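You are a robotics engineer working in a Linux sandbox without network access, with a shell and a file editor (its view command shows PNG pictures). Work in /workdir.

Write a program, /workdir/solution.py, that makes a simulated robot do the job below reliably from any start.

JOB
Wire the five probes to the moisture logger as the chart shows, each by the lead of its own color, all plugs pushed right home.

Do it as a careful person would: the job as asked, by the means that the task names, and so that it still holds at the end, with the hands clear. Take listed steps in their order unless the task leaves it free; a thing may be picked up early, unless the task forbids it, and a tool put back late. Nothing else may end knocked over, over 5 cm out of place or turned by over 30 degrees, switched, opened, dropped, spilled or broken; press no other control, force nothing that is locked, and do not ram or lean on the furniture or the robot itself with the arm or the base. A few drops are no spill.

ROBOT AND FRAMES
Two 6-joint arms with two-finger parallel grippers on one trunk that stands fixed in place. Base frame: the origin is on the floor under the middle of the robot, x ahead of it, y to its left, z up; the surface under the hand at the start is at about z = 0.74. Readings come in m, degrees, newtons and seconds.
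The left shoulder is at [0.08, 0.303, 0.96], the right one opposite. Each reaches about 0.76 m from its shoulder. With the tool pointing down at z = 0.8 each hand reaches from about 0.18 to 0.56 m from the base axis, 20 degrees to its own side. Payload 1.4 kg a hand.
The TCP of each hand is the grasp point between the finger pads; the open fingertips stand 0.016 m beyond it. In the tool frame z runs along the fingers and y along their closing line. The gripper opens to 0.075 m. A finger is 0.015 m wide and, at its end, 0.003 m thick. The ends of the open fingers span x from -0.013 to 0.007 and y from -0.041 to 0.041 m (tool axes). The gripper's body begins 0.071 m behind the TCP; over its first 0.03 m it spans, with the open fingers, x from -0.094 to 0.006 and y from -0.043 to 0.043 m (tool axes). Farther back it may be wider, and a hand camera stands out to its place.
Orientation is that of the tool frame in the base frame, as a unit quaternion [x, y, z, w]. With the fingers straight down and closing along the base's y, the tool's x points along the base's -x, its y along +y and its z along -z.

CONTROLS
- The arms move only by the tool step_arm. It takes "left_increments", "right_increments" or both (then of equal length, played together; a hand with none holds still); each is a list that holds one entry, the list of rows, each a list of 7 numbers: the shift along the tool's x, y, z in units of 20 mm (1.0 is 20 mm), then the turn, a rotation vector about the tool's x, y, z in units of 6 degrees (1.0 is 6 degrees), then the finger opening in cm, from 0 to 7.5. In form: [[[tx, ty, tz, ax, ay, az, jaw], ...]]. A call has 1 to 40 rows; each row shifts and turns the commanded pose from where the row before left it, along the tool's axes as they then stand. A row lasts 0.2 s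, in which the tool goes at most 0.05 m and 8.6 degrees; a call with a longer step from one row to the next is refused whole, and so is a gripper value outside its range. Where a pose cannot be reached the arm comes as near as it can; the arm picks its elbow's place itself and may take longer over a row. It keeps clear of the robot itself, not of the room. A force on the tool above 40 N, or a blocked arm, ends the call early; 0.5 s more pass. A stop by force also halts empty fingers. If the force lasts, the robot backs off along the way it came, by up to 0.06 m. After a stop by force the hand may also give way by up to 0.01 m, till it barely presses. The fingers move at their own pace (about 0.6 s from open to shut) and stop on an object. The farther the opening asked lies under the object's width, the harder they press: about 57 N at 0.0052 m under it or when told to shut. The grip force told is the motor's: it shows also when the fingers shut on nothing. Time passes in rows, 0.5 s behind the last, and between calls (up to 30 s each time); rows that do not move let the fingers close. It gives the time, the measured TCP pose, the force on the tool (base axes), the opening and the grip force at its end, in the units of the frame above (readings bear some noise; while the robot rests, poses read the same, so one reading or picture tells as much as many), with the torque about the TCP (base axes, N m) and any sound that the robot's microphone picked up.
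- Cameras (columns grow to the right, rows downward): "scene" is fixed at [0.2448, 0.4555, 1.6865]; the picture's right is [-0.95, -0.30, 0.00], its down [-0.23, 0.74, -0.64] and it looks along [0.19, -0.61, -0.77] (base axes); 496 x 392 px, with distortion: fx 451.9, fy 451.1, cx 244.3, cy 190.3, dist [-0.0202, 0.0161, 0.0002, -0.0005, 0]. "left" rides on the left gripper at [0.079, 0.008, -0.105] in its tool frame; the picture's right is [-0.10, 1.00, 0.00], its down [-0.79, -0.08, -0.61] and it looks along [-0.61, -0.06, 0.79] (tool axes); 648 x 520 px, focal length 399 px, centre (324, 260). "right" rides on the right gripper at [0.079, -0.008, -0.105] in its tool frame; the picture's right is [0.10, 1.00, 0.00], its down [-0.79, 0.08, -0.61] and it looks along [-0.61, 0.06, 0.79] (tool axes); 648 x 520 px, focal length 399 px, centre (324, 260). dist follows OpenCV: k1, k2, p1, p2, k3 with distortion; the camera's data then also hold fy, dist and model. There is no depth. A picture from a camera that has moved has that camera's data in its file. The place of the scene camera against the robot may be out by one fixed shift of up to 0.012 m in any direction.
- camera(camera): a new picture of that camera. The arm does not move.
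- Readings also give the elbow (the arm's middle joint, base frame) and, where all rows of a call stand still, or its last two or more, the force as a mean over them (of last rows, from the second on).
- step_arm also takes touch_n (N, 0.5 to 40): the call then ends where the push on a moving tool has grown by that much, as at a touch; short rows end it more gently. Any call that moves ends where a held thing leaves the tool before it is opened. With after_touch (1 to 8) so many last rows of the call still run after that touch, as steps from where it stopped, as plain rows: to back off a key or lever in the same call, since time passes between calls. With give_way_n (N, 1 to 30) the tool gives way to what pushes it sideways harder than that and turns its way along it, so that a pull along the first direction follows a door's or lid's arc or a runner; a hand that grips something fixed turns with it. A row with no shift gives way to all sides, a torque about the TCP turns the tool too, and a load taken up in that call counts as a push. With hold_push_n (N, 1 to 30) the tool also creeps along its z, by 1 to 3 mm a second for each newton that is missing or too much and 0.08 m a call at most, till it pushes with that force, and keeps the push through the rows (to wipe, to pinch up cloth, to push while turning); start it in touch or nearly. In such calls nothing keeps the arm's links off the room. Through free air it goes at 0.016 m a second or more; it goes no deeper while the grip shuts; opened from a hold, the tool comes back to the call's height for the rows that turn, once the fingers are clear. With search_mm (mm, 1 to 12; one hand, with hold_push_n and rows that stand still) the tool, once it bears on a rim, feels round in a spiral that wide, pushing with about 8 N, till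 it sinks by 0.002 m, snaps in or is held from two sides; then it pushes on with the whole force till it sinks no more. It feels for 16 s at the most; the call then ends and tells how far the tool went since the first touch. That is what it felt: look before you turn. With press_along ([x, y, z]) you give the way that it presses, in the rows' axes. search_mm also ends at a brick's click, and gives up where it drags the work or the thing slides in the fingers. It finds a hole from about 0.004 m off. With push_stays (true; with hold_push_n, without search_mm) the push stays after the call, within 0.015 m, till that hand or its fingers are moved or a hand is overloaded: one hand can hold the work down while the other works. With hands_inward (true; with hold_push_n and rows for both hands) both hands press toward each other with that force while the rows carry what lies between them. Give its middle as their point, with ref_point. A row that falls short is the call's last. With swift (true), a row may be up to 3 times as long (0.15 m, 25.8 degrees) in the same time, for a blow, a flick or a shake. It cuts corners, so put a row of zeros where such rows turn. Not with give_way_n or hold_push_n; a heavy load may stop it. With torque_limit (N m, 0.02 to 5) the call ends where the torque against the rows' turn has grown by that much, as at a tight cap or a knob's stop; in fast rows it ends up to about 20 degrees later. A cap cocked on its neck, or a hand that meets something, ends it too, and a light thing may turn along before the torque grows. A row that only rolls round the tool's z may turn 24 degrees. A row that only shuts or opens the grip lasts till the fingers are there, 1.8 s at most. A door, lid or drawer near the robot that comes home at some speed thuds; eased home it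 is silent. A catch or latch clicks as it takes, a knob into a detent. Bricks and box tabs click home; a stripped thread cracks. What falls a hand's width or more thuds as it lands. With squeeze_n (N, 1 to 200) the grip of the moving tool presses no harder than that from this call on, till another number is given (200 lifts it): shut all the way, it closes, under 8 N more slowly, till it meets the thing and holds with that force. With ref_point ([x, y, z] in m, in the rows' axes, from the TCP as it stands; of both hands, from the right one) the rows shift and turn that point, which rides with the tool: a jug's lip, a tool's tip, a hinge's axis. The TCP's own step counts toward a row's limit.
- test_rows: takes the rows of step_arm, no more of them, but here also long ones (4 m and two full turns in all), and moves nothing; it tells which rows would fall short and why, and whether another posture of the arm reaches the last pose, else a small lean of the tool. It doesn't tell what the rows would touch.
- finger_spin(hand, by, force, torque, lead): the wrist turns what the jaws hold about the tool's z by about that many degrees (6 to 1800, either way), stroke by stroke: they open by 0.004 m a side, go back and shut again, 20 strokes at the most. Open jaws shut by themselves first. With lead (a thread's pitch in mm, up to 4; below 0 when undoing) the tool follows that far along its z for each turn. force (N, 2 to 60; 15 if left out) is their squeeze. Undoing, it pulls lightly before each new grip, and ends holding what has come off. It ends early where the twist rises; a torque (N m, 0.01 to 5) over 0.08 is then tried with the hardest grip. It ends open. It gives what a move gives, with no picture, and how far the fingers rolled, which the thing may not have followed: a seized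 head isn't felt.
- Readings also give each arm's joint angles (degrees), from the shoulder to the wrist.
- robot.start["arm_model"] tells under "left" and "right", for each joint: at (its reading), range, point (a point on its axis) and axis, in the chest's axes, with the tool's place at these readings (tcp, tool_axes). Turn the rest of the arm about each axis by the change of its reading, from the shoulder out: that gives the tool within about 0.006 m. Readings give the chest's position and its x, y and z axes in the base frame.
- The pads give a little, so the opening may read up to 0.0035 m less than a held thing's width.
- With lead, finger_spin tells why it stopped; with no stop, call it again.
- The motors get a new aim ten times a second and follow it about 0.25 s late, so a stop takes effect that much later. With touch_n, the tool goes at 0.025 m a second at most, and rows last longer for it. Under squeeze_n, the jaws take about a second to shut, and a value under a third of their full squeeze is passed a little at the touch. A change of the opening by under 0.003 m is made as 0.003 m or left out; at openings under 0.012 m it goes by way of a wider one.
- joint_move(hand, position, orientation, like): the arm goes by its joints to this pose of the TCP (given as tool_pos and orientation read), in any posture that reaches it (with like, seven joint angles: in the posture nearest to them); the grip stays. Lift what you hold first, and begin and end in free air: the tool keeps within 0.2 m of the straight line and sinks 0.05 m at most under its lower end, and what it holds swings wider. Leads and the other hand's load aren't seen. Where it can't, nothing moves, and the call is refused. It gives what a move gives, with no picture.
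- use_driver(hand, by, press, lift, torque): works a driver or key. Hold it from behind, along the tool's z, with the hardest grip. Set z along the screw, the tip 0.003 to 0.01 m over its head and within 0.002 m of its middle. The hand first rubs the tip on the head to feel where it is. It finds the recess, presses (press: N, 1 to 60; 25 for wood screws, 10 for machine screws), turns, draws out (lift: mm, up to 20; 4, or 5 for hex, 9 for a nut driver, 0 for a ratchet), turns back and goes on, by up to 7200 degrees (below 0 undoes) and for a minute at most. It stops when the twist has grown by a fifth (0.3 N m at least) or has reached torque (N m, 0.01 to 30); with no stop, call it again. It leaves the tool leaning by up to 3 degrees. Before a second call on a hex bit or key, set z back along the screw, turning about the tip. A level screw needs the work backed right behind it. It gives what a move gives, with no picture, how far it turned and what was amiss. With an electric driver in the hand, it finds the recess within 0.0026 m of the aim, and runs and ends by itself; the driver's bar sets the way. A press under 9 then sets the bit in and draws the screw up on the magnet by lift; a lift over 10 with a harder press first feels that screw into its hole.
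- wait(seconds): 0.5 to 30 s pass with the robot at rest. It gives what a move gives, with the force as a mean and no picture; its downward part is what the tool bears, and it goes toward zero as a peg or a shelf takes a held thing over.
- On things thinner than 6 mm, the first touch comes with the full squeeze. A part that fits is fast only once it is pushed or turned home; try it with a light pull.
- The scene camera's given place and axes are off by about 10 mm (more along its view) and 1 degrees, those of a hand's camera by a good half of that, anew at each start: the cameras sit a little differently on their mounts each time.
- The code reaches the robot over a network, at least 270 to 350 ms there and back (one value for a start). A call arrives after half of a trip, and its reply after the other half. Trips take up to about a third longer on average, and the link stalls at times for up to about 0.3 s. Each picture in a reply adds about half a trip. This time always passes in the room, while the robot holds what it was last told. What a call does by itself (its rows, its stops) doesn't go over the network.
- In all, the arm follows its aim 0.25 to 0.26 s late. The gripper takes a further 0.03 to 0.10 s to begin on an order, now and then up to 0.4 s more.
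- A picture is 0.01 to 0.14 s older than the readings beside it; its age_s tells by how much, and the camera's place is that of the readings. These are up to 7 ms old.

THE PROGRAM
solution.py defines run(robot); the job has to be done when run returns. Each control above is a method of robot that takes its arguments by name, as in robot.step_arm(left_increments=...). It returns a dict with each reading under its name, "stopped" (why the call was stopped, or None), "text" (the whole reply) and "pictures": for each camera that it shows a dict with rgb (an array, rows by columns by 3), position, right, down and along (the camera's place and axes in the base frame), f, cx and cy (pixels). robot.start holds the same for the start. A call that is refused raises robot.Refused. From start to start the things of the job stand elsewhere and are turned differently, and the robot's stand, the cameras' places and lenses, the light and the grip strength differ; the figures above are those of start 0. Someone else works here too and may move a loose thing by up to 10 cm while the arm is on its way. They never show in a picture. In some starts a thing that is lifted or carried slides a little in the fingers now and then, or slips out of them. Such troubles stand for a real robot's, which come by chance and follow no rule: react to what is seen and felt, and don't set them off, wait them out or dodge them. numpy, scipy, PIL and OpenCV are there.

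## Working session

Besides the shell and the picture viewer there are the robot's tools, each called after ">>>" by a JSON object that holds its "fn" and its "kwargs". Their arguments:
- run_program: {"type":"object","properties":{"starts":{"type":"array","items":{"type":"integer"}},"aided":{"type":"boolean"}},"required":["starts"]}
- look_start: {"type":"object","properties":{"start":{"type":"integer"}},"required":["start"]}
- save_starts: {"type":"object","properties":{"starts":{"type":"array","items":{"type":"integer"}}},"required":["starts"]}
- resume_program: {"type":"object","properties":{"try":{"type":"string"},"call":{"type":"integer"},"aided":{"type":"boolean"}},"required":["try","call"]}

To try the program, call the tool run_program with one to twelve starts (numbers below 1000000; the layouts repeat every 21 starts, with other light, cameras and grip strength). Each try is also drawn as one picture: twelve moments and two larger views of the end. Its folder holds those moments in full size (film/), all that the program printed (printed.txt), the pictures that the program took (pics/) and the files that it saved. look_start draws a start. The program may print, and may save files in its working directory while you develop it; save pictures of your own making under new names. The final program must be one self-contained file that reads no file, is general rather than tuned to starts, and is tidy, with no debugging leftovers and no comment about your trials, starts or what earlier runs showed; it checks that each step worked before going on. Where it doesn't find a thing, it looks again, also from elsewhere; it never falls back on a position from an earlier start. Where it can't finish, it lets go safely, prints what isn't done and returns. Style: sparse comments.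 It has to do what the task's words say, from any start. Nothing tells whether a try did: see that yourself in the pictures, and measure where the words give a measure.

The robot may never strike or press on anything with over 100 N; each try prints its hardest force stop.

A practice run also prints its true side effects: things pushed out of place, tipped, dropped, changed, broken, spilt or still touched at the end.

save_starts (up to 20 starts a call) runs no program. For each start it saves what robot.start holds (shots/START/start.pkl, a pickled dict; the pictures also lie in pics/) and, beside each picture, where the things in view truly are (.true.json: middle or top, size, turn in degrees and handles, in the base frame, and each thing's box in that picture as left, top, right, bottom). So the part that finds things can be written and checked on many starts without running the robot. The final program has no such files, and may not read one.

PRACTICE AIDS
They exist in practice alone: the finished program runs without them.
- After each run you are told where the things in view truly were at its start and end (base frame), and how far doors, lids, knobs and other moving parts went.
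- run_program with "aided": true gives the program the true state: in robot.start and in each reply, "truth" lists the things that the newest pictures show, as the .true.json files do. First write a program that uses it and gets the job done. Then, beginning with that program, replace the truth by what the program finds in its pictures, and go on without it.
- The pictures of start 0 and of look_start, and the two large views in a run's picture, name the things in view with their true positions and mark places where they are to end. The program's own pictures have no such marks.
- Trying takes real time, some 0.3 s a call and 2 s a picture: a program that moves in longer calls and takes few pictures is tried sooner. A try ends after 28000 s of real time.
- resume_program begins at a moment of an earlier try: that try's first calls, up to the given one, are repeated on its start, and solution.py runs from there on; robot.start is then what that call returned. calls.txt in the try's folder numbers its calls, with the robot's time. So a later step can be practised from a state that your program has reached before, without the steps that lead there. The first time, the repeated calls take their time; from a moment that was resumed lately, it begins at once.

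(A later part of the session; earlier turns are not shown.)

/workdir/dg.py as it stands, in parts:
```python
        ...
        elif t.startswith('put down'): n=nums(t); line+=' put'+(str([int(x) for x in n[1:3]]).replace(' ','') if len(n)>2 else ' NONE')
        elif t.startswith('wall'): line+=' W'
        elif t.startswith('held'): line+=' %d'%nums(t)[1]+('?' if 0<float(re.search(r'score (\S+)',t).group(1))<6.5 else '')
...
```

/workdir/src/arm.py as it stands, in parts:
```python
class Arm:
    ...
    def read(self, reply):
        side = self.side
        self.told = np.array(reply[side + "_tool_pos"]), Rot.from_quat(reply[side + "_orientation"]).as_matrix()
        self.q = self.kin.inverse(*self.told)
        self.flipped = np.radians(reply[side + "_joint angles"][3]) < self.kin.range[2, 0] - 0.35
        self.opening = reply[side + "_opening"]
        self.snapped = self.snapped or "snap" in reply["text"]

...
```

```bash
cd /workdir && python3 - <<'E'
s=open('dg.py').read()
s=s.replace("        elif t.startswith('wall')","        elif t.startswith('hoist'): line+=' HO'\n        elif t.startswith('draw'): line+=' DRAW'\n        elif t.startswith('traced'): line+=' tr'+t.split()[-1]\n        elif t.startswith('seen') and 'None' in t: line+=' unseen'\n        elif t.startswith('wall')")
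open('dg.py','w').write(s)
E
python3 dg.py 022_start13 022_start15 022_start17 022_start14 022_start12 | cut -c1-230
```

```text
== runs/022_start13
54 y (422,182>118)(461,208>122)v1 port:17.2 GL[0,-8,0][2,-3,3] put[400,-37] HO
79 y (402,-5>-81)v1 port:3.4 GR[0,0,8][-2,2,1] 86 W 53 51 23 20 HO 22 Ht2...pppppp SEATED
135 y (446,96>37)v1 probe:inf GR[-160,0,-41] unseen
143 y (443,96>38)v1 probe:inf tr0.31 tr0.42 y (444,98>41)v6 probe:inf GLc[0,0,0][3,-1,8] DRAW
181 y (408,82>43)v1 probe:inf GR[180,0,-12][-3,2,2] put[387,-387]
201 y (388,-418>110)v1 probe:3.6 GR[25,0,8][-2,-2,2] 76 W 53 31 27 19 18 18 Ht1...p SEATED
249 b (317,-446>75)(366,-456>72)v1 port:4.1 GR[0,0,15][-2,-1,1] 67 W 44 34 27 22 21 HO 23 H-t3 23 Ht1...pp SEATED
308 b (408,162>79)v1 probe:inf GL[0,0,0][0,0,5] put[400,-47]
330 b (396,-17>-136)v1 probe:6.7 GR[0,0,-8][0,-2,-2] MISS
347 b (369,-16>-150)v1 probe:6.3 GR[0,0,0][1,2,-2] 82? W 26 23 44 W 34 29 16 21 20 Ht3..p SEATED
397 g (591,-129>90)(639,-128>92)v1 port:13.5 GR[0,-6,0][2,-1,3] 86 W 49? 38? 43? 79 W 47 40 34 28 21 21 HO 22 Ht2...pppppp SEATED
471 g (360,133>81)v1 probe:12.5 GL[0,0,15][-1,-2,2] 67 W 54 54 54 47? 68 W 54 54 54? 70 W 52 54 54 54 54 57 FAILED put[385,-47]
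538 sock g (462,21>106)v1 probe:inf tr0.36 tr0.46 g (463,26>105)v6 probe:inf GRc[180,0,0][2,1,8] DRAW
570 g (355,77>-128)v1 probe:12.0 GR[0,0,-8][-3,2,1] 96 W 54 54 49 43 38 49 W 48? 30? 23? 37 39 Ht9.... STOP@643p STOP@645p STOP@647p STOP@649p STOP@651p STOP@653p STOP@655p STOP@657p STOP@659p STOP@661p SEATED
665 r (561,-469>69)(605,-487>68)v1 port:8.7 GR[0,-6,-15][2,-2,2] 103? W 20? 5? 50? 94 93? 94? FAILED put[372,-397] HO
705 r (374,-434>113)v1 port:10.3 GR[0,0,-8][-4,6,4] 93 W 53? 47 23 33 HO 33 Ht2....pppppp SEATED
765 r (361,-594>-95)v1 probe:9.9 GR[12,0,0][1,2,2] 86 W 48 41 25 23 23 Ht1...ppp SEATED
813 w (641,193>77)(681,183>75)v1 port:inf GL[180,16,-12][4,2,5] put[385,-37] HO
838 w (382,-10>-86)v1 port:4.2 GR[0,0,8][-2,1,1] 77 W 54 40 21 20 HO 21 Ht3...pppppp SEATED
896 w (358,-567>-81)v1 probe:5.0 GR[25,0,15][-3,2,1] 68 W 49 35 26 16 17 18 Ht2....p SEATED
== runs/022_start15
57 y (312,717>78)(355,706>78)v1 port:inf GL[180,0,-12][1,-1,3] put[378,462] HO
79 y (374,492>-56)v1 port:2.5 GL[0,0,15][-2,0,4] 67 W 51 43 30 20 17 HO 19 Ht3...pppppp SEATED
139 y (369,-13>-81)v1 probe:4.6 GL[25,0,15][-3,-1,2] 69 W 41 32 24 22 24 Ht2..ppp SEATED
187 b (318,81>61)(360,57>59)v1 port:4.0 GL[0,0,15][-1,-3,1] 67 W 48 44 29 21 20 HO 22 Ht3.....pppppp SEATED
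257 b v1 probe:inf tr0.33 tr0.44 b (344,682>88)v6 probe:8.3 GL[-25,0,8][-1,2,4] 78 W 49 44 29 19 19 19 Ht0..p SEATED
313 g (583,388>95)(629,394>96)v1 port:8.8 GL[0,-6,-8][3,-1,5] 95? W 41? 40? 41 93 W 54 53? 52? 69 W 39 25 33 HO 34 Ht4....pppppp SEATED
401 g (338,668>85)v1 probe:7.3 GL[-25,0,22][0,2,4] 62 W 42 35 24 23 23 Ht1..pppp STOP@443pp SEATED
448 r (594,89>91)(641,94>96)v1 port:12.6 GL[0,-12,-15][0,5,4] 104? W 51? 23? 43? 56 56? 53? FAILED put[368,121] HO
488 r (371,88>117)v1 port:3.2 GL[0,0,15][-1,-2,1] 67 W 51 45 28 17 13 HO 14 Ht2...pppppp SEATED
545 r v1 probe:inf tr0.38 tr0.44 r (390,-60>-86)v6 probe:5.0 GL[25,0,8][-2,-3,1] 77 W 20? 30? 24? 31 29 Ht4.....p SEATED
613 w (616,663>107)(572,647>109)v2 port:inf GL[0,-31,12][-2,0,1] put[368,121] HO STOP@636 ! LOST
639 w (373,85>45)v3 port:4.6 GL[0,0,15][-2,-1,2] 70 W 54? 50 29? 28 HO 28 Ht3...pppppp SEATED
698 w (388,-40>-82)v1 probe:5.4 GL[25,0,15][-3,2,2] 70 W 33? 52? 45 40 37? 12 12 13 FAILED put[368,131]
744 w (388,43>-157)v1 probe:7.9 GL[0,0,0][0,-1,4] 85 W 34? 54? 7? 56 W 42? 38? 48? 32 34 Ht3..pp STOP@797p STOP@799p STOP@801pp SEATED
== runs/022_start17
51 y (373,643>79)(326,652>79)v1 port:19.4 GL[180,0,0][-3,-3,1] put[396,453] HO
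74 y (395,491>-118)v1 port:3.5 GL[0,0,0][0,-1,3] 82 W 54 49 34 21 19 HO 20 Ht2...pppppp SEATED
133 y (358,607>88)v1 probe:4.8 GL[-25,0,8][-2,-2,3] 76 W 52 40 25 23 21 Ht1...pp SEATED
183 b (323,108>101)(368,118>102)v1 port:2.0 GL[0,0,15][0,-1,2] 68 W 46 43 13 11 HO 14 14 Ht1...pppppp SEATED
242 b (389,669>82)v1 probe:inf GL[180,8,0][0,2,0] put[396,463]
260 b (397,494>-40)v1 probe:1.3 GL[0,0,15][-2,2,2] 69 W 52 48 28 26? 22 22 Ht2...pppppp SEATED
315 g (603,396>73)(650,384>75)v1 port:10.9 GL[0,-6,0][1,-4,4] 84 W 54? 35 38 38 40 75 W 51 41 27 24 22 HO 24 Ht2...pppppppp SEATED
394 g (346,651>94)v1 probe:9.3 GL[-25,0,0][1,0,3] 82 W 47 47? 49? 71 W 28 26 27 27 Ht3..pp SEATED
447 r (586,34>75)(633,23>75)v1 port:inf GR[180,8,-41][0,-5,0] MISS
465 r (590,36>78)(631,23>74)v1 port:inf GR[180,16,-41][6,-1,3] MISS
481 r (586,35>76)(632,27>74)v1 port:inf tr0.28 r (588,36>79)(633,28>77)v3 port:inf GRc[180,0,-36][4,-6,2] HO
510 r (585,-97>-2)v1 port:inf GR[180,0,-24] unseen[6,2,6] put[366,111] HO
532 r (369,88>93)v1 port:2.9 GL[0,0,15][-2,0,1] 72 W 53 27 22 20 HO 20 Ht1...pppppp SEATED
590 r v1 probe:inf tr0.3 tr0.43 r (392,-48>-20)v6 probe:inf GL[180,-8,-12][2,-1,1] put[380,122]
624 r (390,91>39)v1 probe:1.2 GL[0,0,15][-2,-2,3] 67 W 46 45 41? 24 24 Ht1....pppppp SEATED
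679 w (515,755>86)(571,746>77)v1 port:inf GL[160,24,-24] ! replan 22.7[0,-4,-2] STOP@693 MISS
696 w (558,747>71)(578,745>69)v1 port:inf tr0.2 tr0.37 w (568,741>81)(552,750>74)v6 port:inf GLc[180,8,-36][2,-1,2] HO STOP@723 ! LOST
726 w (621,491>37)(594,534>59)v2 port:inf GL[160,8,-24][2,-1,2] put[366,111] HO
751 w (366,81>49)v1 port:4.5 GL[0,0,15][-2,-1,3] 67 W 45 48 19 16 HO 17 Ht1....pppp SEATED
808 w v1 probe:inf tr0.46 w (398,5>-73)v3 probe:inf GR[-40,0,0] unseen
826 w (395,10>-72)v1 probe:32.9 tr0.31 tr0.44 w (391,13>-72)v6 probe:30.6 GLc[180,0,0][1,1,3] DRAW
860 w (356,-38>-96)v1 probe:4.1 GL[12,0,15][-2,0,2] 67 W 54? 54 20 15 16 Ht2...p SEATED
== runs/022_start14
54 y (406,135>87)(455,132>81)v1 port:10.1 GR[-25,0,15][-2,3,2] 68 W 42 30 25 22 HO 24 Ht1....pp SEATED
117 y (476,-495>-88)v1 probe:3.5 GR[0,6,8][1,-2,5] 74 W 49 39 43 2 0 FAILED put NONE
150 y (446,-421>141)v2 probe:4.7 GR[25,0,8][-3,0,5] 74? W 46 30 18 17 18 Ht8..ppppppppppppp STOP@203p STOP@205p 18? 16? 44? FAILED put[413,-381]
219 y (438,-414>112)v1 probe:1.3 GR[0,0,8][-3,-1,5] 90? W 19? 20? 18? 13? 35? 11? FAILED put[398,-382]
258 y (442,-396>146)v1 probe:6.9 GR[0,0,-8] unseen
262 y (441,-396>146)v1 probe:22.1 tr0.4 y (443,-398>142)v3 probe:22.6 GR[0,0,0][0,0,6] put[398,-382]
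288 y (432,-388>139)v1 probe:26.1 tr0.24 tr0.4 y (432,-386>142)v6 probe:26.2 GRc[180,0,0][-3,1,4] DRAW
319 y (417,-501>-157)v1 probe:2.1 GR[0,0,8][-2,-1,-8] MISS
333 y (418,-502>-156)v1 probe:22.2 tr0.26 tr0.46 y (419,-503>-156)v6 probe:22.2 GR[0,0,0][0,-1,-7] MISS
359 y (421,-505>-152)v1 probe:42.2 tr0.28 tr0.42 y (420,-505>-158)v6 probe:42.2 GRc[0,-8,-36][5,-2,3] DRAW
390 b (414,-394>133)(420,-480>-127)v1 port:2.7 GR[0,0,8][-2,0,5] 74 W 49 50? 35? 37 W 38 W 40 HO 42 H-t1 40 H-t3 39 H-t4 40 H-t1 41 39 H-t3 37 H-t2 39 H-t1 39 H-t0 42 FAILED put[443,-391] HO
480 b v1 port:inf tr0.03 logger logger tr0.15 tr0.43 b (483,-508>-76)(626,-756>-44)v9 port:inf GR[140,0,-24] unseen
502 b (627,-754>-41)v2 port:inf tr0.13 tr0.21 tr0.42 b (625,-756>-43)v9 port:inf GRc[0,0,-24][3,-1,6] HO
547 b (422,-6>-15)(444,7>87)v1 port:15.5 GR[0,0,22][-2,-3,1] 76 W 54 54 52 36 29 29 HO logger 30 H-t1 30 Ht2...p SEATED
604 b (473,-67>68)v1 probe:13.7 GR[-25,-6,8][-2,1,4] 75 W 43? 31? 20? 19 19 19 FAILED put[460,-231]
647 b (441,-229>168)v1 probe:5.4 GR[0,0,0][-2,-3,1] 82 W 54 52 52 51 52 70 W 40 32 31 33 Ht5..pppppp SEATED
707 g (668,-132>70)(712,-150>66)v1 port:inf GR[180,24,-41][6,0,-1] MISS
722 g (667,-132>69)(707,-148>62)v1 port:inf tr0.3 g (666,-135>67)(706,-151>60)v3 port:inf GRc[0,0,-44] unseen
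732 g (667,-132>61)(708,-149>59)v1 port:inf GR[160,24,-24][0,2,-2] STOP@745 MISS
749 g (670,-131>69)(706,-148>53)v1 port:inf tr0.27 g (667,-130>68)(706,-146>60)v3 port:inf GRc[180,0,-44] unseen[2,1,0] MISS
769 g (669,-132>66)(710,-148>59)v1 port:inf tr0.13 tr0.19 tr0.29 g (668,-134>66)(707,-150>62)v9 port:inf GRc[180,15,-24][4,3,3] MISS
807 g (669,-132>63)(710,-148>64)v1 port:inf tr0.09 tr0.22 tr0.4 g (667,-130>67)(706,-146>62)v9 port:inf GRc[180,8,-24] unseen
834 r (661,-468>73)(707,-482>71)v1 port:inf GR[180,24,-12][3,2,2] put[447,-219] HO
860 logger r (443,-190>-41)v1 port:4.1 GR[0,0,22][-3,2,3] 61 W 48 34 27 20? 20 HO 20 Ht1...p SEATED
912 r (467,-163>93)v1 probe:1.6 GR[0,0,8][-3,0,5] 75 W 30 29 44 32 18 14 14 14 FAILED put[426,-223]
954 r (464,-210>-148)v1 probe:4.2 GR[0,0,-8] unseen
958 r (461,-208>-141)v1 probe:24.2 tr0.12 logger tr0.44 r (455,-202>-120)v6 probe:21.3 GRc[180,0,0][0,0,8] DRAW
988 r v1 probe:inf logger tr0.25 tr0.44 r (421,-249>-137)v6 probe:3.6 GR[-25,0,8][-1,0,4] 80 W 52 46 41 30 13? 14 14 13 FAILED put[424,-223]
1041 r (468,-206>-160)v1 probe:24.5 tr0.12 logger tr0.42 r (468,-205>20)v6 probe:inf GR[180,0,-12][1,0,5] put[439,-232]
1072 logger r (411,-195>148)v1 probe:3.9 GR[0,0,0][0,0,5] 82 W 49 46 40 47 43 69 W 48 43 33 25 27 32 27 Ht7.................ppppp SEATED
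1214 w (593,252>79)(640,243>80)v1 port:inf GL[180,8,0][-4,0,4] put[457,-217] HO
1238 w (465,-180>-72)v1 port:4.7 GR[0,0,15][-3,1,3] 67 W 48 32 20 18 HO 19 Ht1....ppp SEATED
1302 w (445,-136>93)v1 probe:4.0 GR[0,0,15][-3,-1,4] 67 W 48 52 37 44? 27 27 Ht1...p SEATED
== runs/022_start12
55 y (406,196>126)(443,223>127)v1 port:18.2 GL[0,0,0][0,-2,3] put[454,-44] HO
81 logger y (452,-20>-92)v1 port:3.9 GR[0,0,-8] unseen[-1,-5,1] 90? W 35 21 20 HO logger 22 H-t5 22 Ht7...............ppppp SEATED
200 y (399,60>112)v1 probe:1.8 GR[0,0,15][-2,1,-1] 68 W 52 34 30 24 24 23 Ht0......ppp SEATED
270 b (416,-442>118)(460,-419>113)v1 port:4.1 GR[0,0,15][-1,-2,1] 67 W 41 30 20 17 HO 18 Ht0...ppp SEATED
325 b (414,176>-93)v1 probe:inf GL[0,0,0] unseen
331 b (413,178>84)v1 probe:inf logger sock tr0.25 tr0.41 b (419,187>85)v6 probe:inf GLc[0,0,0][-1,0,9] MISS
358 b (415,176>84)v1 probe:inf tr0.17 tr0.4 b (419,187>83)v6 probe:inf GLc[0,0,0][-2,-1,9] MISS
384 b (415,177>84)v1 probe:inf tr0.24 tr0.44 b (419,187>85)v6 probe:inf GLc[0,0,0][-1,1,8] MISS
410 b (415,177>84)v1 probe:inf tr0.32 sock tr0.46 b (414,179>85)v6 probe:inf GLc[0,0,0][-2,-1,8] MISS
436 sock b (415,177>86)v1 probe:inf tr0.35 sock tr0.46 b (415,179>83)v6 probe:inf GRc[180,0,0] unseen
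455 g (657,-194>61)(700,-214>58)v1 port:inf GR[180,24,-12][-2,-1,1] put[416,-376] HO
476 logger g (413,-411>96)v1 port:4.5 GR[0,0,15][-2,-2,1] 67 W 45 34 26 25 HO 28 H-t4 28 H-t4 30 Ht4...pppppp SEATED
539 g (445,-447>-99)v1 probe:11.4 GR[0,0,0][1,1,4] 86 W 51 50 47 39 37 sock 37 H-t2 38 38 Ht1......... STOP@627p STOP@629p STOP@631p STOP@633p STOP@635p STOP@637p STOP@639p STOP@641p STOP@643p STOP@645p STOP@647p STOP@649p STOP@65
669 g v1 probe:inf tr0.14 sock tr0.44 g (491,-198>-154)v6 probe:inf GRc[180,0,0][5,-2,-6] DRAW STOP@696
699 g v1 probe:inf tr0.27 tr0.41 g v6 probe:inf GRc[180,0,0][0,-2,11] DRAW
729 g v1 probe:inf tr0.2 tr0.29 tr0.3 g v9 probe:inf GRc[0,0,0][0,0,10] MISS
765 g v1 probe:inf tr0.19 tr0.28 tr0.39 g (507,-165>-150)v9 probe:17.9 GR[0,6,-8] unseen
791 g v1 probe:inf tr0.24 tr0.28 tr0.3 g (493,-210>109)v9 probe:inf GRc[0,0,0][1,0,10] DRAW
827 g v1 probe:inf tr0.29 logger tr0.09 logger tr0.1 g v9 probe:inf GRc[180,0,0] unseen
850 logger g v1 probe:inf tr0.12 logger tr0.21 tr0.07 g v9 probe:inf GRc[-160,0,0] unseen
873 r (653,-388>71)(698,-408>67)v1 port:inf GR[0,-31,0][2,2,1] put[595,-438] HO REACH@895
897 r (650,-459>-162)(795,-454>22)v1 port:inf GR[0,16,-24] unseen[-2,0,2] put[595,-438] HO
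917 r (637,-453>-176)(802,-458>27)v1 port:inf GR[0,16,-24] unseen
921 r (637,-453>-171)(801,-460>29)v2 port:inf tr0.18 tr0.24 tr0.24 logger tr0.24 tr0.36 r (634,-452>-169)(798,-458>27)v9 port:inf GRc[140,0,-44][2,-4,2] HO
977 r (762,-590>-120)(756,-623>-20)v2 port:inf tr0.38 r (758,-592>-127)(753,-621>-25)v3 port:inf GRc[180,-15,-36][1,1,2] HO
1008 r (728,-457>142)(738,-530>-42)v2 port:inf tr0.23 tr0.29 r (726,-456>143)(734,-529>-39)v6 port:inf GRc[0,8,-24] unseen
1026 w (607,256>67)(645,230>59)v1 port:inf tr0.06 tr0.33 w (605,260>67)(634,234>59)v6 port:inf
1042 w (607,260>68)(646,234>60)v1 port:inf tr0.07 tr0.47 w (597,260>68)(634,234>59)v6 port:inf
1056 w (607,261>68)(646,234>59)v1 port:inf tr0.02 tr0.43 w (604,260>67)(648,245>59)v6 port:inf
1070 w (608,260>68)(646,233>59)v1 port:inf tr0.1 tr0.36 w (606,261>68)(634,234>60)v6 port:inf
1084 w (607,260>68)(646,233>60)v1 port:inf tr0.1 tr0.46 w (605,260>68)(634,234>59)v6 port:inf
1098 w (608,260>68)(646,234>60)v1 port:inf tr0.04 tr0.44 w (605,260>67)(634,235>59)v6 port:inf
```

```bash
cd /workdir && python3 dg.py 022_start5 022_start9 022_start10 022_start11 022_start16 | sed 's/STOP@[0-9]*p\( STOP@[0-9]*p\)\+/STOPS/g' | cut -c1-200
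```

```text
== runs/022_start5
55 y (373,117>101)(420,128>98)v1 port:10.0 GR[-12,0,0][0,0,0] 87 W 50 37 26 21 HO 23 Ht1......pp SEATED
123 y (369,66>98)v1 probe:3.2 GR[-12,0,15][-2,0,0] 68 W 45 39 29 15 13 12 Ht1...pppp SEATED
180 b (376,-493>108)(421,-478>107)v1 port:4.5 GR[0,0,8][0,1,2] 79 W 50 37 21 17 HO 19 Ht2.....pppppp SEATED
249 b (483,193>76)v1 probe:inf GL[160,0,0] unseen
255 b (485,195>77)v1 probe:inf tr0.29 tr0.46 b (485,194>79)v6 probe:inf GLc[0,0,12][-3,0,3] DRAW
290 b (331,171>177)v1 probe:inf GL[0,0,0][1,0,4] put[430,-57]
310 logger b (439,-37>-90)v1 probe:inf GR[0,8,0][0,3,0] put[433,-64]
330 b (434,-30>-91)v1 probe:inf GR[0,8,0][-1,0,0] put[433,-64]
348 b (433,-36>-88)v1 probe:inf GR[0,8,0][-1,0,0] put[433,-64]
366 g (685,-96>64)v2 port:inf GR[160,24,-41][1,-3,0] MISS
383 g (689,-95>69)v1 port:inf tr0.31 g (690,-96>73)(643,-83>66)v3 port:inf GRc[180,8,-24][1,-2,3] HO
412 g (448,74>93)v1 port:inf tr0.39 g (449,75>92)(538,223>41)v3 port:23.0 GL[-25,0,-15][2,0,4] 101? W 27? 27? 28? 99 W 17? 31? 5? 100 99 W 54? 29? 32? 101? 27 HO 102? 101 FAILED put[404,-53] HO
494 sock g (400,-27>-84)v1 port:22.4 GL[180,0,0][3,2,2] MISS
509 g (396,-30>-89)v1 port:41.1 logger tr0.12 tr0.16 tr0.25 g (394,-29>-85)(656,201>-20)v9 port:41.2 GL[180,0,-33][1,3,1] put[404,-45] HO
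553 g (399,-11>-60)v1 port:inf tr0.14 tr0.15 tr0.26 g (397,-6>-57)(635,148>-30)v9 port:5.5 GR[0,0,15][-3,1,-1] 71 W 46 20? 17? 21 HO 21 Ht3...pppppp SEATED
634 g (420,148>60)v1 probe:inf GL[180,16,-24] unseen
641 g (420,149>60)v1 probe:inf tr0.26 tr0.46 g (429,150>58)v6 probe:inf GLc[0,0,0][-1,1,5] DRAW
676 g (640,80>16)v1 probe:inf GL[160,8,-41] ! replan 6.9 ! replan 9.5[3,-2,1] put[404,-55]
696 g (452,-16>-25)v1 probe:8.4 GR[0,6,22][-1,1,0] 60 W 21? 20? 18? 32 30 Ht4....pp STOPSp SEATED
762 r (628,-489>86)(675,-489>91)v1 port:inf GR[0,-16,-24] unseen
766 r (622,-487>87)(668,-486>89)v1 port:inf GR[0,-24,-24][2,2,1] put[425,-385] HO
788 r (420,-422>59)v1 port:2.7 GR[0,0,15][-2,-4,2] 68 W 39 29 16 14 HO 17 16 Ht1...p SEATED
840 r (463,-556>-82)v1 probe:inf GR[180,0,0][0,0,2] put[395,-394]
859 r (449,-388>92)v1 probe:inf GR[0,-8,0][-1,-2,3] put[395,-394]
879 r (411,-395>104)v1 probe:inf GR[0,0,0][0,-3,4] put[395,-394]
898 r (416,-409>122)v1 probe:inf GR[0,0,-12] unseen[3,-2,3] put[395,-394]
917 r (423,-415>131)v1 probe:inf GR[0,0,-12] unseen[0,2,4] put[395,-394]
936 r (423,-412>128)v1 probe:inf GR[0,0,-12] unseen[3,-1,3] put[395,-394]
955 w (713,84>61)(756,61>62)v1 port:inf GL[-160,31,-41][0,-3,1] MISS REACH@971
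973 w (721,85>58)(760,63>61)v1 port:inf tr0.42 w (714,86>57)(752,65>61)v3 port:inf GL[-160,31,-41][1,-3,0] MISS
994 w (724,88>61)(759,63>62)v1 port:inf tr0.46 w (718,90>60)(752,65>59)v3 port:inf GL[-160,31,-41][0,-2,1] MISS REACH@1015
1017 w (731,85>56)(760,62>61)v1 port:inf tr0.39 w (724,87>54)(752,65>62)v3 port:inf GL[-160,31,-41][-1,-2,0] MISS REACH@1037
1039 w (728,85>55)(755,64>63)v1 port:inf tr0.37 w (725,85>55)(752,65>61)v3 port:inf GL[-160,31,-41][0,-2,0] MISS REACH@1059
1061 w (728,85>56)(754,64>62)v1 port:inf tr0.46 w (726,87>54)(752,66>61)v3 port:inf GL[-160,31,-41][0,-3,0] MISS
== runs/022_start9
58 y (321,39>99)(369,48>96)v1 port:7.5 GR[-25,0,15][-2,-2,2] 68 W 50 42 34 26 26 HO 26 Ht1...pp SEATED
118 y (400,56>78)v1 probe:inf GL[0,0,0][0,1,4] put[385,-69]
139 y (432,27>114)v1 probe:16.1 GR[0,-6,-15][4,-4,2] 102? W 11? 54? 45 49 54 65 W 44 29 32 20 21 20 Ht3....ppp SEATED
219 b (330,-450>69)(376,-466>70)v1 port:3.6 GR[0,0,15][-1,-4,2] 67 W 40 24 22 HO 24 Ht2...pppp SEATED
272 b (372,129>86)v1 probe:inf GL[0,0,0][1,1,4] put[385,-69]
293 b (425,41>111)v1 probe:11.9 GR[0,-6,0][1,-2,3] 86 W 35 25 44 W 50 43? 46? 25 25 H-t3 sock 26 Ht3..pppppp SEATED
357 g (599,-213>93)(647,-209>91)v1 port:7.6 GR[0,-6,8][-6,3,4] 75 W 47 38 30 23 25 HO 22 23 Ht1...p SEATED
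414 g (375,102>84)v1 probe:18.4 GL[0,0,0][-2,-1,5] put[385,-69]
435 g (400,-36>-88)v1 probe:4.9 GR[0,0,15][-2,2,1] 67 W 41? 20? 22? 19 19 19 FAILED put[385,-69]
473 g (369,-4>-113)v1 probe:5.2 GR[0,0,8][-1,2,1] 75 W 21? 23? -5? 19 19 19 FAILED put[385,-69]
509 g (383,1>-114)v1 probe:9.7 GR[0,0,0][1,2,3] 84 W 53? 34? 52? 69 W 27? 25? 32? 17 17 17 FAILED put[385,-69]
559 g (392,-25>-84)v1 probe:5.0 GR[0,0,15][-3,-1,0] 67 W 31? 34? 23? 21 21 21 FAILED put[385,-69]
596 g (387,-29>-70)v1 probe:4.9 GR[0,0,15][-2,0,1] 68 W 25? 22? -3? 25 24 25 FAILED put[385,-69]
632 g (401,-22>-77)v1 probe:5.0 GR[0,0,15][-2,0,1] 68 W 25? 17? 13? 18 24 23 FAILED put[385,-69]
668 g (399,-23>-94)v1 probe:5.1 GR[0,0,8][-1,2,2] 74 W 20? 39? -1? 26 27 Ht1..p SEATED
708 r (577,-448>85)(625,-451>-95)v1 port:8.9 GR[-12,6,15] unseen
712 r (578,-447>84)(626,-451>-94)v1 port:10.1 GR[0,-6,-8][-1,5,3] 95 W 50? 15? 3? 82 W 7 39 W 1? 1 3 6 HO 8 Ht1...pppppp SEATED
790 r (397,-629>-80)v1 probe:6.1 GR[25,0,8][-3,2,0] 78 W 44 41 19 16 16 Ht2....pp SEATED
842 w (716,58>79)(763,52>69)v2 port:inf tr0.3 w (712,58>78)(759,49>79)v3 port:inf GRc[0,15,-44] unseen
854 w (716,59>78)(763,50>79)v1 port:inf tr0.29 w (720,57>77)(759,49>78)v3 port:inf GRc[-140,0,-44][4,-3,4] MISS
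877 w (719,59>78)(767,51>76)v1 port:inf tr0.24 tr0.46 w (768,49>80)(719,57>79)v6 port:inf GRc[0,-15,-44] unseen
893 w (717,60>77)(764,51>77)v1 port:inf tr0.27 w (719,57>79)(760,56>79)v3 port:inf GRc[-160,15,-44][2,0,3] MISS
916 w (719,60>76)(767,52>79)v1 port:inf tr0.28 w (719,57>78)(759,49>78)v3 port:inf GRc[-140,0,-44][-1,-4,1] MISS
936 w (719,61>69)(766,50>81)v1 port:inf tr0.21 tr0.47 w (759,49>78)(712,58>79)v6 port:inf GRc[180,15,-36][3,1,2] MISS
== runs/022_start10
54 y (374,129>71)(420,115>70)v1 port:inf GL[0,0,0][1,0,5] put[376,-81] HO
79 y (380,-46>-77)v1 port:3.2 GR[0,0,15][-3,1,0] 77 W 44 38 25 19 HO 22 Ht1....pppppp SEATED
143 y (392,35>79)v1 probe:6.4 GR[-25,0,8][-3,2,3] 75 W 49 23 37 W 20 35 32 Ht5....................... 33 32 Ht3..............p SEATED
362 b (361,-486>98)(408,-475>98)v1 port:3.8 GR[0,0,15][-1,-2,0] 68 W 46 30 23 22 HO 21 Ht1..ppp SEATED
410 b (380,118>83)v1 probe:inf GL[0,0,0][2,1,5] put[391,-90]
432 b (400,-35>-114)v1 probe:6.8 GR[0,0,-8][1,-2,3] 104? W 41 FAILED put NONE
458 b (603,-167>12)v2 probe:inf GR[180,0,-24] unseen
464 b v1 probe:inf tr0.23 tr0.43 b (478,-53>-140)v6 probe:inf GRc[180,0,12][-2,1,1] DRAW
494 b (420,105>21)v1 probe:inf GL[180,0,-33][4,-3,5] put[376,-91]
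515 b (411,-73>-125)v1 probe:2.3 GR[0,6,8] unseen
521 b (412,-74>-122)v1 probe:22.3 tr0.25 tr0.33 tr0.29 b (408,-77>-127)v9 probe:22.3 GLc[0,0,0][-1,2,5] DRAW
561 b (418,-56>-108)v1 probe:26.5 tr0.25 tr0.4 b (417,-54>-112)v6 probe:26.6 GRc[0,0,0][-2,-1,3] DRAW
594 b (324,89>164)v1 probe:2.9 GR[0,0,8][-2,0,0] 74 W 19? 14? 13? 15 18 Ht1..pp SEATED
640 g (609,-131>51)(650,-157>55)v1 port:inf GR[-160,0,-24][4,-2,4] put[381,-441] HO
662 g (378,-471>114)v1 port:4.5 GR[0,0,8][-1,-2,2] 75 W 49 37 18 15 HO 18 18 Ht1...pp SEATED
715 g (356,91>79)v1 probe:inf GL[0,0,0][0,0,5] put[391,-90]
737 g (361,-55>16)v1 probe:inf GL[0,0,0][-2,1,1] put[391,-90]
762 g (369,-73>116)v1 probe:12.2 GR[0,0,-15] unseen
768 g (369,-74>112)v1 probe:32.3 tr0.29 tr0.4 g (369,-76>112)v6 probe:32.2 GRc[0,0,0][0,0,9] DRAW
800 g v1 probe:inf tr0.28 tr0.4 g (403,-68>26)v6 probe:inf GL[0,0,0][-3,1,4] put[391,-90]
840 g (382,-51>-160)v1 probe:10.9 GR[0,0,0][0,1,3] 82 W 53 47 41 41 43 32 26 27 26 FAILED put[391,-90]
885 g (404,-59>-123)v1 probe:10.5 GR[0,0,0][0,3,3] 86 W 37? 53 47 35 44 46 Ht8.. STOPS 47 44 44 H-t5 44 H-t5 43 H-t4 43 FAILED put[391,-90] STOP@976
979 g v1 probe:inf tr0.32 tr0.43 g (454,-246>-144)v6 probe:inf GRc[180,0,0][1,0,8] DRAW
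1008 r (657,-438>90)(705,-438>90)v1 port:inf GR[180,24,0][-3,-1,1] put[381,-441] HO
1029 r (381,-478>114)v1 port:3.6 GR[0,0,8][-2,-2,2] 75 W 49 39 18 15 HO 15 Ht2...p SEATED
1079 r (378,-653>-91)v1 probe:6.2 GR[12,0,8][-2,1,0] 77 W 45 42 24 22 23 Ht1..pp SEATED
1120 w (568,177>113)(613,196>111)v1 port:inf GL[0,0,-24][6,0,5] put[390,-80] HO STOP@1142
1145 w v1 port:inf tr0.21 tr0.33 w v6 port:inf GRc[0,0,0][2,0,4] MISS
1173 w v1 port:inf tr0.2 tr0.43 w v6 port:inf GLc[0,0,0][-2,-1,6] HO
1209 w (430,213>77)v1 port:inf GR[180,0,-41] unseen
1216 w (429,214>78)(489,203>28)v1 port:inf GL[180,0,0][0,-2,6] put[390,-80] HO
1242 w v1 port:inf tr0.09 tr0.32 w (583,153>-7)v6 port:inf GL[180,8,-24][4,3,5] put[390,-80] HO
== runs/022_start11
56 y (397,174>109)(440,192>110)v1 port:17.1 GL[0,-8,0][1,-3,5] put[387,-40] HO
81 y (390,-6>-98)v1 port:3.8 GR[0,0,8][-1,0,2] 88 W 52 48 25 20 HO 21 Ht1...pp SEATED
132 y (443,113>53)v1 probe:inf GL[-140,0,-41] unseen[1,-3,6] MISS
149 y (453,115>68)v1 probe:inf tr0.44 y v3 probe:inf GLc[0,0,0][2,1,6] DRAW
178 y (389,94>58)v1 probe:inf GL[0,0,0][-1,-1,6] put[372,-50]
199 y (367,6>132)v1 probe:1.7 GR[0,0,8][-3,1,3] 77 W 52 40 23 21 21 Ht1.....ppp SEATED
265 b (325,-406>87)(373,-408>87)v1 port:2.6 GR[0,0,15][-1,-2,2] 68 W 45 35 22 19 HO 17 Ht3...pppppp SEATED
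320 b (414,140>81)v1 probe:13.8 GL[0,0,8][-3,-1,6] 75 W 44? 53? 50? 56 FAILED put[372,-50]
356 sock b v1 probe:inf tr0.33 tr0.43 b (359,60>-138)v6 probe:4.8 GR[0,0,0][1,-2,3] 82 W 54 54 54 54 54 61 W 48? 50? 43? 26 26 Ht1...pppppp SEATED
445 g (658,-243>102)(704,-232>100)v1 port:19.7 GR[0,-24,0][5,-1,2] put[373,-400] HO
466 g (371,-435>121)v1 port:11.4 GR[0,0,-8][2,-2,4] 92 W 52? 53 49? 85 W 37 54 54 54 53 68 W 51 47 40 36 27 24 HO 24 Ht6...pppppp SEATED
557 g (398,196>79)v1 probe:15.5 GL[0,0,0][2,-1,7] put[387,-50]
580 g (421,37>154)v1 probe:13.1 GR[-25,0,-15][-1,3,2] 103? W 48 54 53 44 31 28 28 29 FAILED put[387,-50]
622 g (418,44>-54)v1 probe:7.5 GR[0,6,15][-2,0,1] 67 W 49? 31? 52? 37 38 Ht5.. STOPS SEATED
681 r (639,-442>-98)(687,-448>81)v1 port:17.0 GR[0,16,0] unseen
685 r (640,-444>82)(688,-450>82)v1 port:36.3 GR[180,31,0] unseen
690 r (639,-444>82)(687,-450>-96)v1 port:36.3 tr0.2 tr0.47 r (636,-445>80)(684,-451>80)v6 port:35.3 GR[180,16,0][0,-1,2] put[373,-400] HO
724 r (370,-430>116)v1 port:9.8 GR[0,0,-8][1,-2,4] 90 W 52? 53? 48? 80 W 54 49 44 36 24 19 HO 20 Ht3...ppppppp SEATED
800 r (365,-615>-87)v1 probe:8.2 GR[25,0,0][-2,0,3] 82 W 54 54 53 67 W 47? 22? 35? 14 13 Ht0...pppp SEATED
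864 w (643,93>108)(688,106>107)v1 port:inf GL[0,-8,-41] unseen
870 w (644,92>105)(689,105>108)v1 port:inf GL[0,-24,-41] unseen
875 w (643,93>105)(689,106>106)v1 port:inf tr0.35 w (644,91>106)(690,104>106)v3 port:inf GLc[-20,0,-44] unseen
886 w (644,92>106)(689,106>105)v1 port:inf tr0.42 w (645,91>106)(690,104>105)v3 port:inf GL[0,-8,-41] unseen
897 w (644,92>106)(690,105>108)v1 port:inf tr0.42 w (645,91>106)(690,105>106)v3 port:inf GLc[180,-8,-44][6,0,3] MISS
920 w (640,91>106)(689,105>107)v1 port:inf tr0.35 w (641,90>105)(690,105>106)v3 port:inf GLc[-40,0,-44][4,2,3] MISS
== runs/022_start16
54 y (357,58>82)(310,64>78)v1 port:7.2 GR[-25,0,15][-2,0,-4] 68 W 54 45 33 24 19 HO 21 Ht2...pppppp SEATED
116 y (351,23>62)v1 probe:inf GL[0,0,0][0,-1,1] put[397,-48]
137 y (399,53>138)v1 probe:9.5 GR[-25,0,-15] unseen
143 y (399,55>137)v1 probe:29.5 tr0.29 tr0.45 y (398,53>136)v6 probe:29.5 GLc[0,0,0][-1,-2,2] DRAW
180 y (346,51>151)v1 probe:6.3 GR[0,0,0][1,-1,-2] 86 W 30? 32? 32? 77 W 54 45 50 39 35 32 34 H-t5 33 H-t3 37 Ht4...pppppp SEATED
260 b (351,-464>116)(392,-442>116)v1 port:5.5 GR[12,0,8][0,-3,1] 78 W 54 40 24 23 HO 23 Ht2....pppppp SEATED
323 b (380,143>76)v1 probe:12.6 GL[0,0,15][-3,-1,-1] 71 W 54 27 42 42 Ht4. STOP@358. STOPS SEATED
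375 g (626,-210>88)(579,-209>89)v1 port:10.1 GR[12,-6,15][-1,4,0] 68 W 50 48 33 27 26 22 20 HO 22 Ht5...pppppp SEATED
440 g (400,105>78)v1 probe:6.1 GL[0,0,15][-2,-1,0] 70 W 51 50 53? 66 W 44 40 54? 60? 63? 68 W 52 42 51? 69 FAILED put[382,-47]
504 g (393,-20>-146)v1 probe:6.6 GL[0,0,0][2,0,2] 82? W 68? 69? 73? FAILED put[382,-47]
535 g (393,-81>121)v1 probe:inf GR[-140,0,0] unseen
541 g (467,14>12)v1 probe:inf GL[180,-16,-33] unseen
548 sock g (376,-88>101)v1 probe:inf tr0.0 tr0.0 tr0.0 g (402,0>-178)v9 probe:6.5 GL[0,0,0] unseen
575 g (392,-85>117)v1 probe:inf tr0.0 tr0.0 tr0.0 g (409,-17>18)v9 probe:27.5 GL[180,0,0] unseen
602 g (387,-82>-75)v1 probe:32.6 tr0.0 tr0.0 tr0.0 g (399,-15>-129)v9 probe:46.1 GL[0,0,0] unseen
629 g (391,-82>117)v1 probe:inf tr0.0 tr0.0 tr0.0 g (473,-21>16)v9 probe:16.1 GL[-12,-6,15] unseen
657 g (377,-86>-84)v1 probe:34.8 tr0.0 tr0.0 tr0.0 g (416,-7>54)v9 probe:66.4 GL[0,0,0] unseen
684 r (582,-273>82)(686,-357>50)v1 port:11.2 GR[0,0,0][-2,-1,4] 86 W 34? 33? 29? 75 W 37 28 54 20 28 HO 28 H-t1 28 H-t1 27 H-t1 28 H-t1 27 28 H-t1 28 H-t1 27 H-t1 27 H-t1 27 FAILED put[376,-377] HO
779 r (389,-418>146)v1 port:9.1 GR[0,0,0][4,-2,3] 82 W 48? 51? 49? 46 W 44 31 22? 26? 17 HO 16 H-t2 16 H-t1 15 H-t2 16 H-t3 16 16 H-t3 16 H-t1 16 H-t2 16 H-t2 16 FAILED put[376,-377] HO
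869 r (378,-430>138)v1 port:9.5 GR[0,0,0][2,1,3] 82? W 54? 25? 37? 41 W 30 27? 25? 29? 19 HO 20 H-t2 19 H-t1 19 H-t0 19 H-t1 19 19 H-t2 19 H-t1 18 H-t1 18 H-t2 19 FAILED put[376,-377] HO
959 r (384,-426>149)v1 port:9.6 GR[0,0,0][2,1,3] 82? W 33? 48? 46? 48 W 39 22? 8? 18 HO 18 H-t5 19 H-t11 18 H-t3 19 H-t2 18 19 H-t4 18 H-t2 18 H-t2 19 H-t1 19 FAILED put[376,-377] HO
1047 r (383,-417>147)v1 port:9.3 GR[0,0,0][3,1,3] 82 W -8? 21? 37? 42 W 44 38 11? 20 HO 20 H-t3 20 H-t3 20 H-t3 20 H-t2 20 20 H-t2 20 H-t3 21 H-t3 20 H-t3 20 FAILED put[376,-377] HO
1135 r (387,-412>151)v1 port:9.4 GR[0,0,-8] unseen[3,-2,3] 90? W 52? 16? 47 26 22 HO 22 H-t5 22 H-t4 23 H-t4 22 H-t5 24 22 H-t5 22 H-t4 23 H-t4 22 H-t5 22 FAILED put[376,-377] HO
1212 r (384,-413>140)v1 port:9.3 GR[0,0,0][1,-2,3] 82 W 46? 11? 20? 31 HO 30 H-t5 31 H-t4 32 H-t3 32 H-t4 32 31 H-t5 30 H-t4 32 H-t3 32 H-t4 32 FAILED put[376,-377] HO
1288 r (385,-415>149)v1 port:9.2 GR[0,0,0][2,1,3] 82 W 13? 34? 33? 39 W 37 36? 36? 38? 22 HO 22 H-t2 22 H-t2 21 H-t2 22 H-t5 22 23 H-t2 23 H-t3 22 H-t3 22 H-t2 22 FAILED put[376,-377] HO
1378 r (380,-416>149)v1 port:9.4 GR[0,0,0][1,-2,3] 82 W -9? 13? 23? 30 HO 27 H-t5 30 H-t3 30 H-t5 29 H-t5 29 30 H-t3 29 H-t4 31 H-t4 30 H-t4 29 FAILED put[376,-377] HO
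1454 r (393,-415>140)v1 port:9.0 GR[0,0,0][2,-2,3] 82 W -7? 22? 37? 37 W 37 32? 28? 29 HO 29 H-t3 29 H-t3 29 H-t3 29 H-t3 29 29 H-t2 29 H-t3 31 H-t3 30 H-t5 29 FAILED put[376,-377] HO
1543 w (482,256>114)(526,263>101)v1 port:inf GL[180,0,0][0,-1,4] put[352,-35] HO STOP@1566
1568 w v1 port:inf tr0.37 w (404,38>-67)(468,274>0)v3 port:11.0 GR[0,0,0] unseen
1581 w (460,261>-9)(386,41>-65)v2 port:31.1 GL[180,0,0][-1,1,3] put[352,-35] HO STOP@1606
1608 w (393,52>-45)v1 port:25.4 tr0.16 tr0.44 w (387,53>-45)(544,261>27)v6 port:5.4 GR[0,0,15][-2,1,-3] 67 W 53 51 53 53 52 69 W 54? 50? 53? 72 W 35? 35? 38? 100 FAILED put[375,-397] HO
1689 logger w (367,-427>74)v1 port:5.4 GR[0,0,15][-3,-4,1] 69 W 47 32 23 22 HO 23 Ht1...p SEATED
1739 w (355,-501>-101)v1 probe:2.9 GR[0,0,15][-4,2,1] 74 W 46 39 25 23 22 Ht2....... STOP@1824..... 23 23 Ht2.....
```

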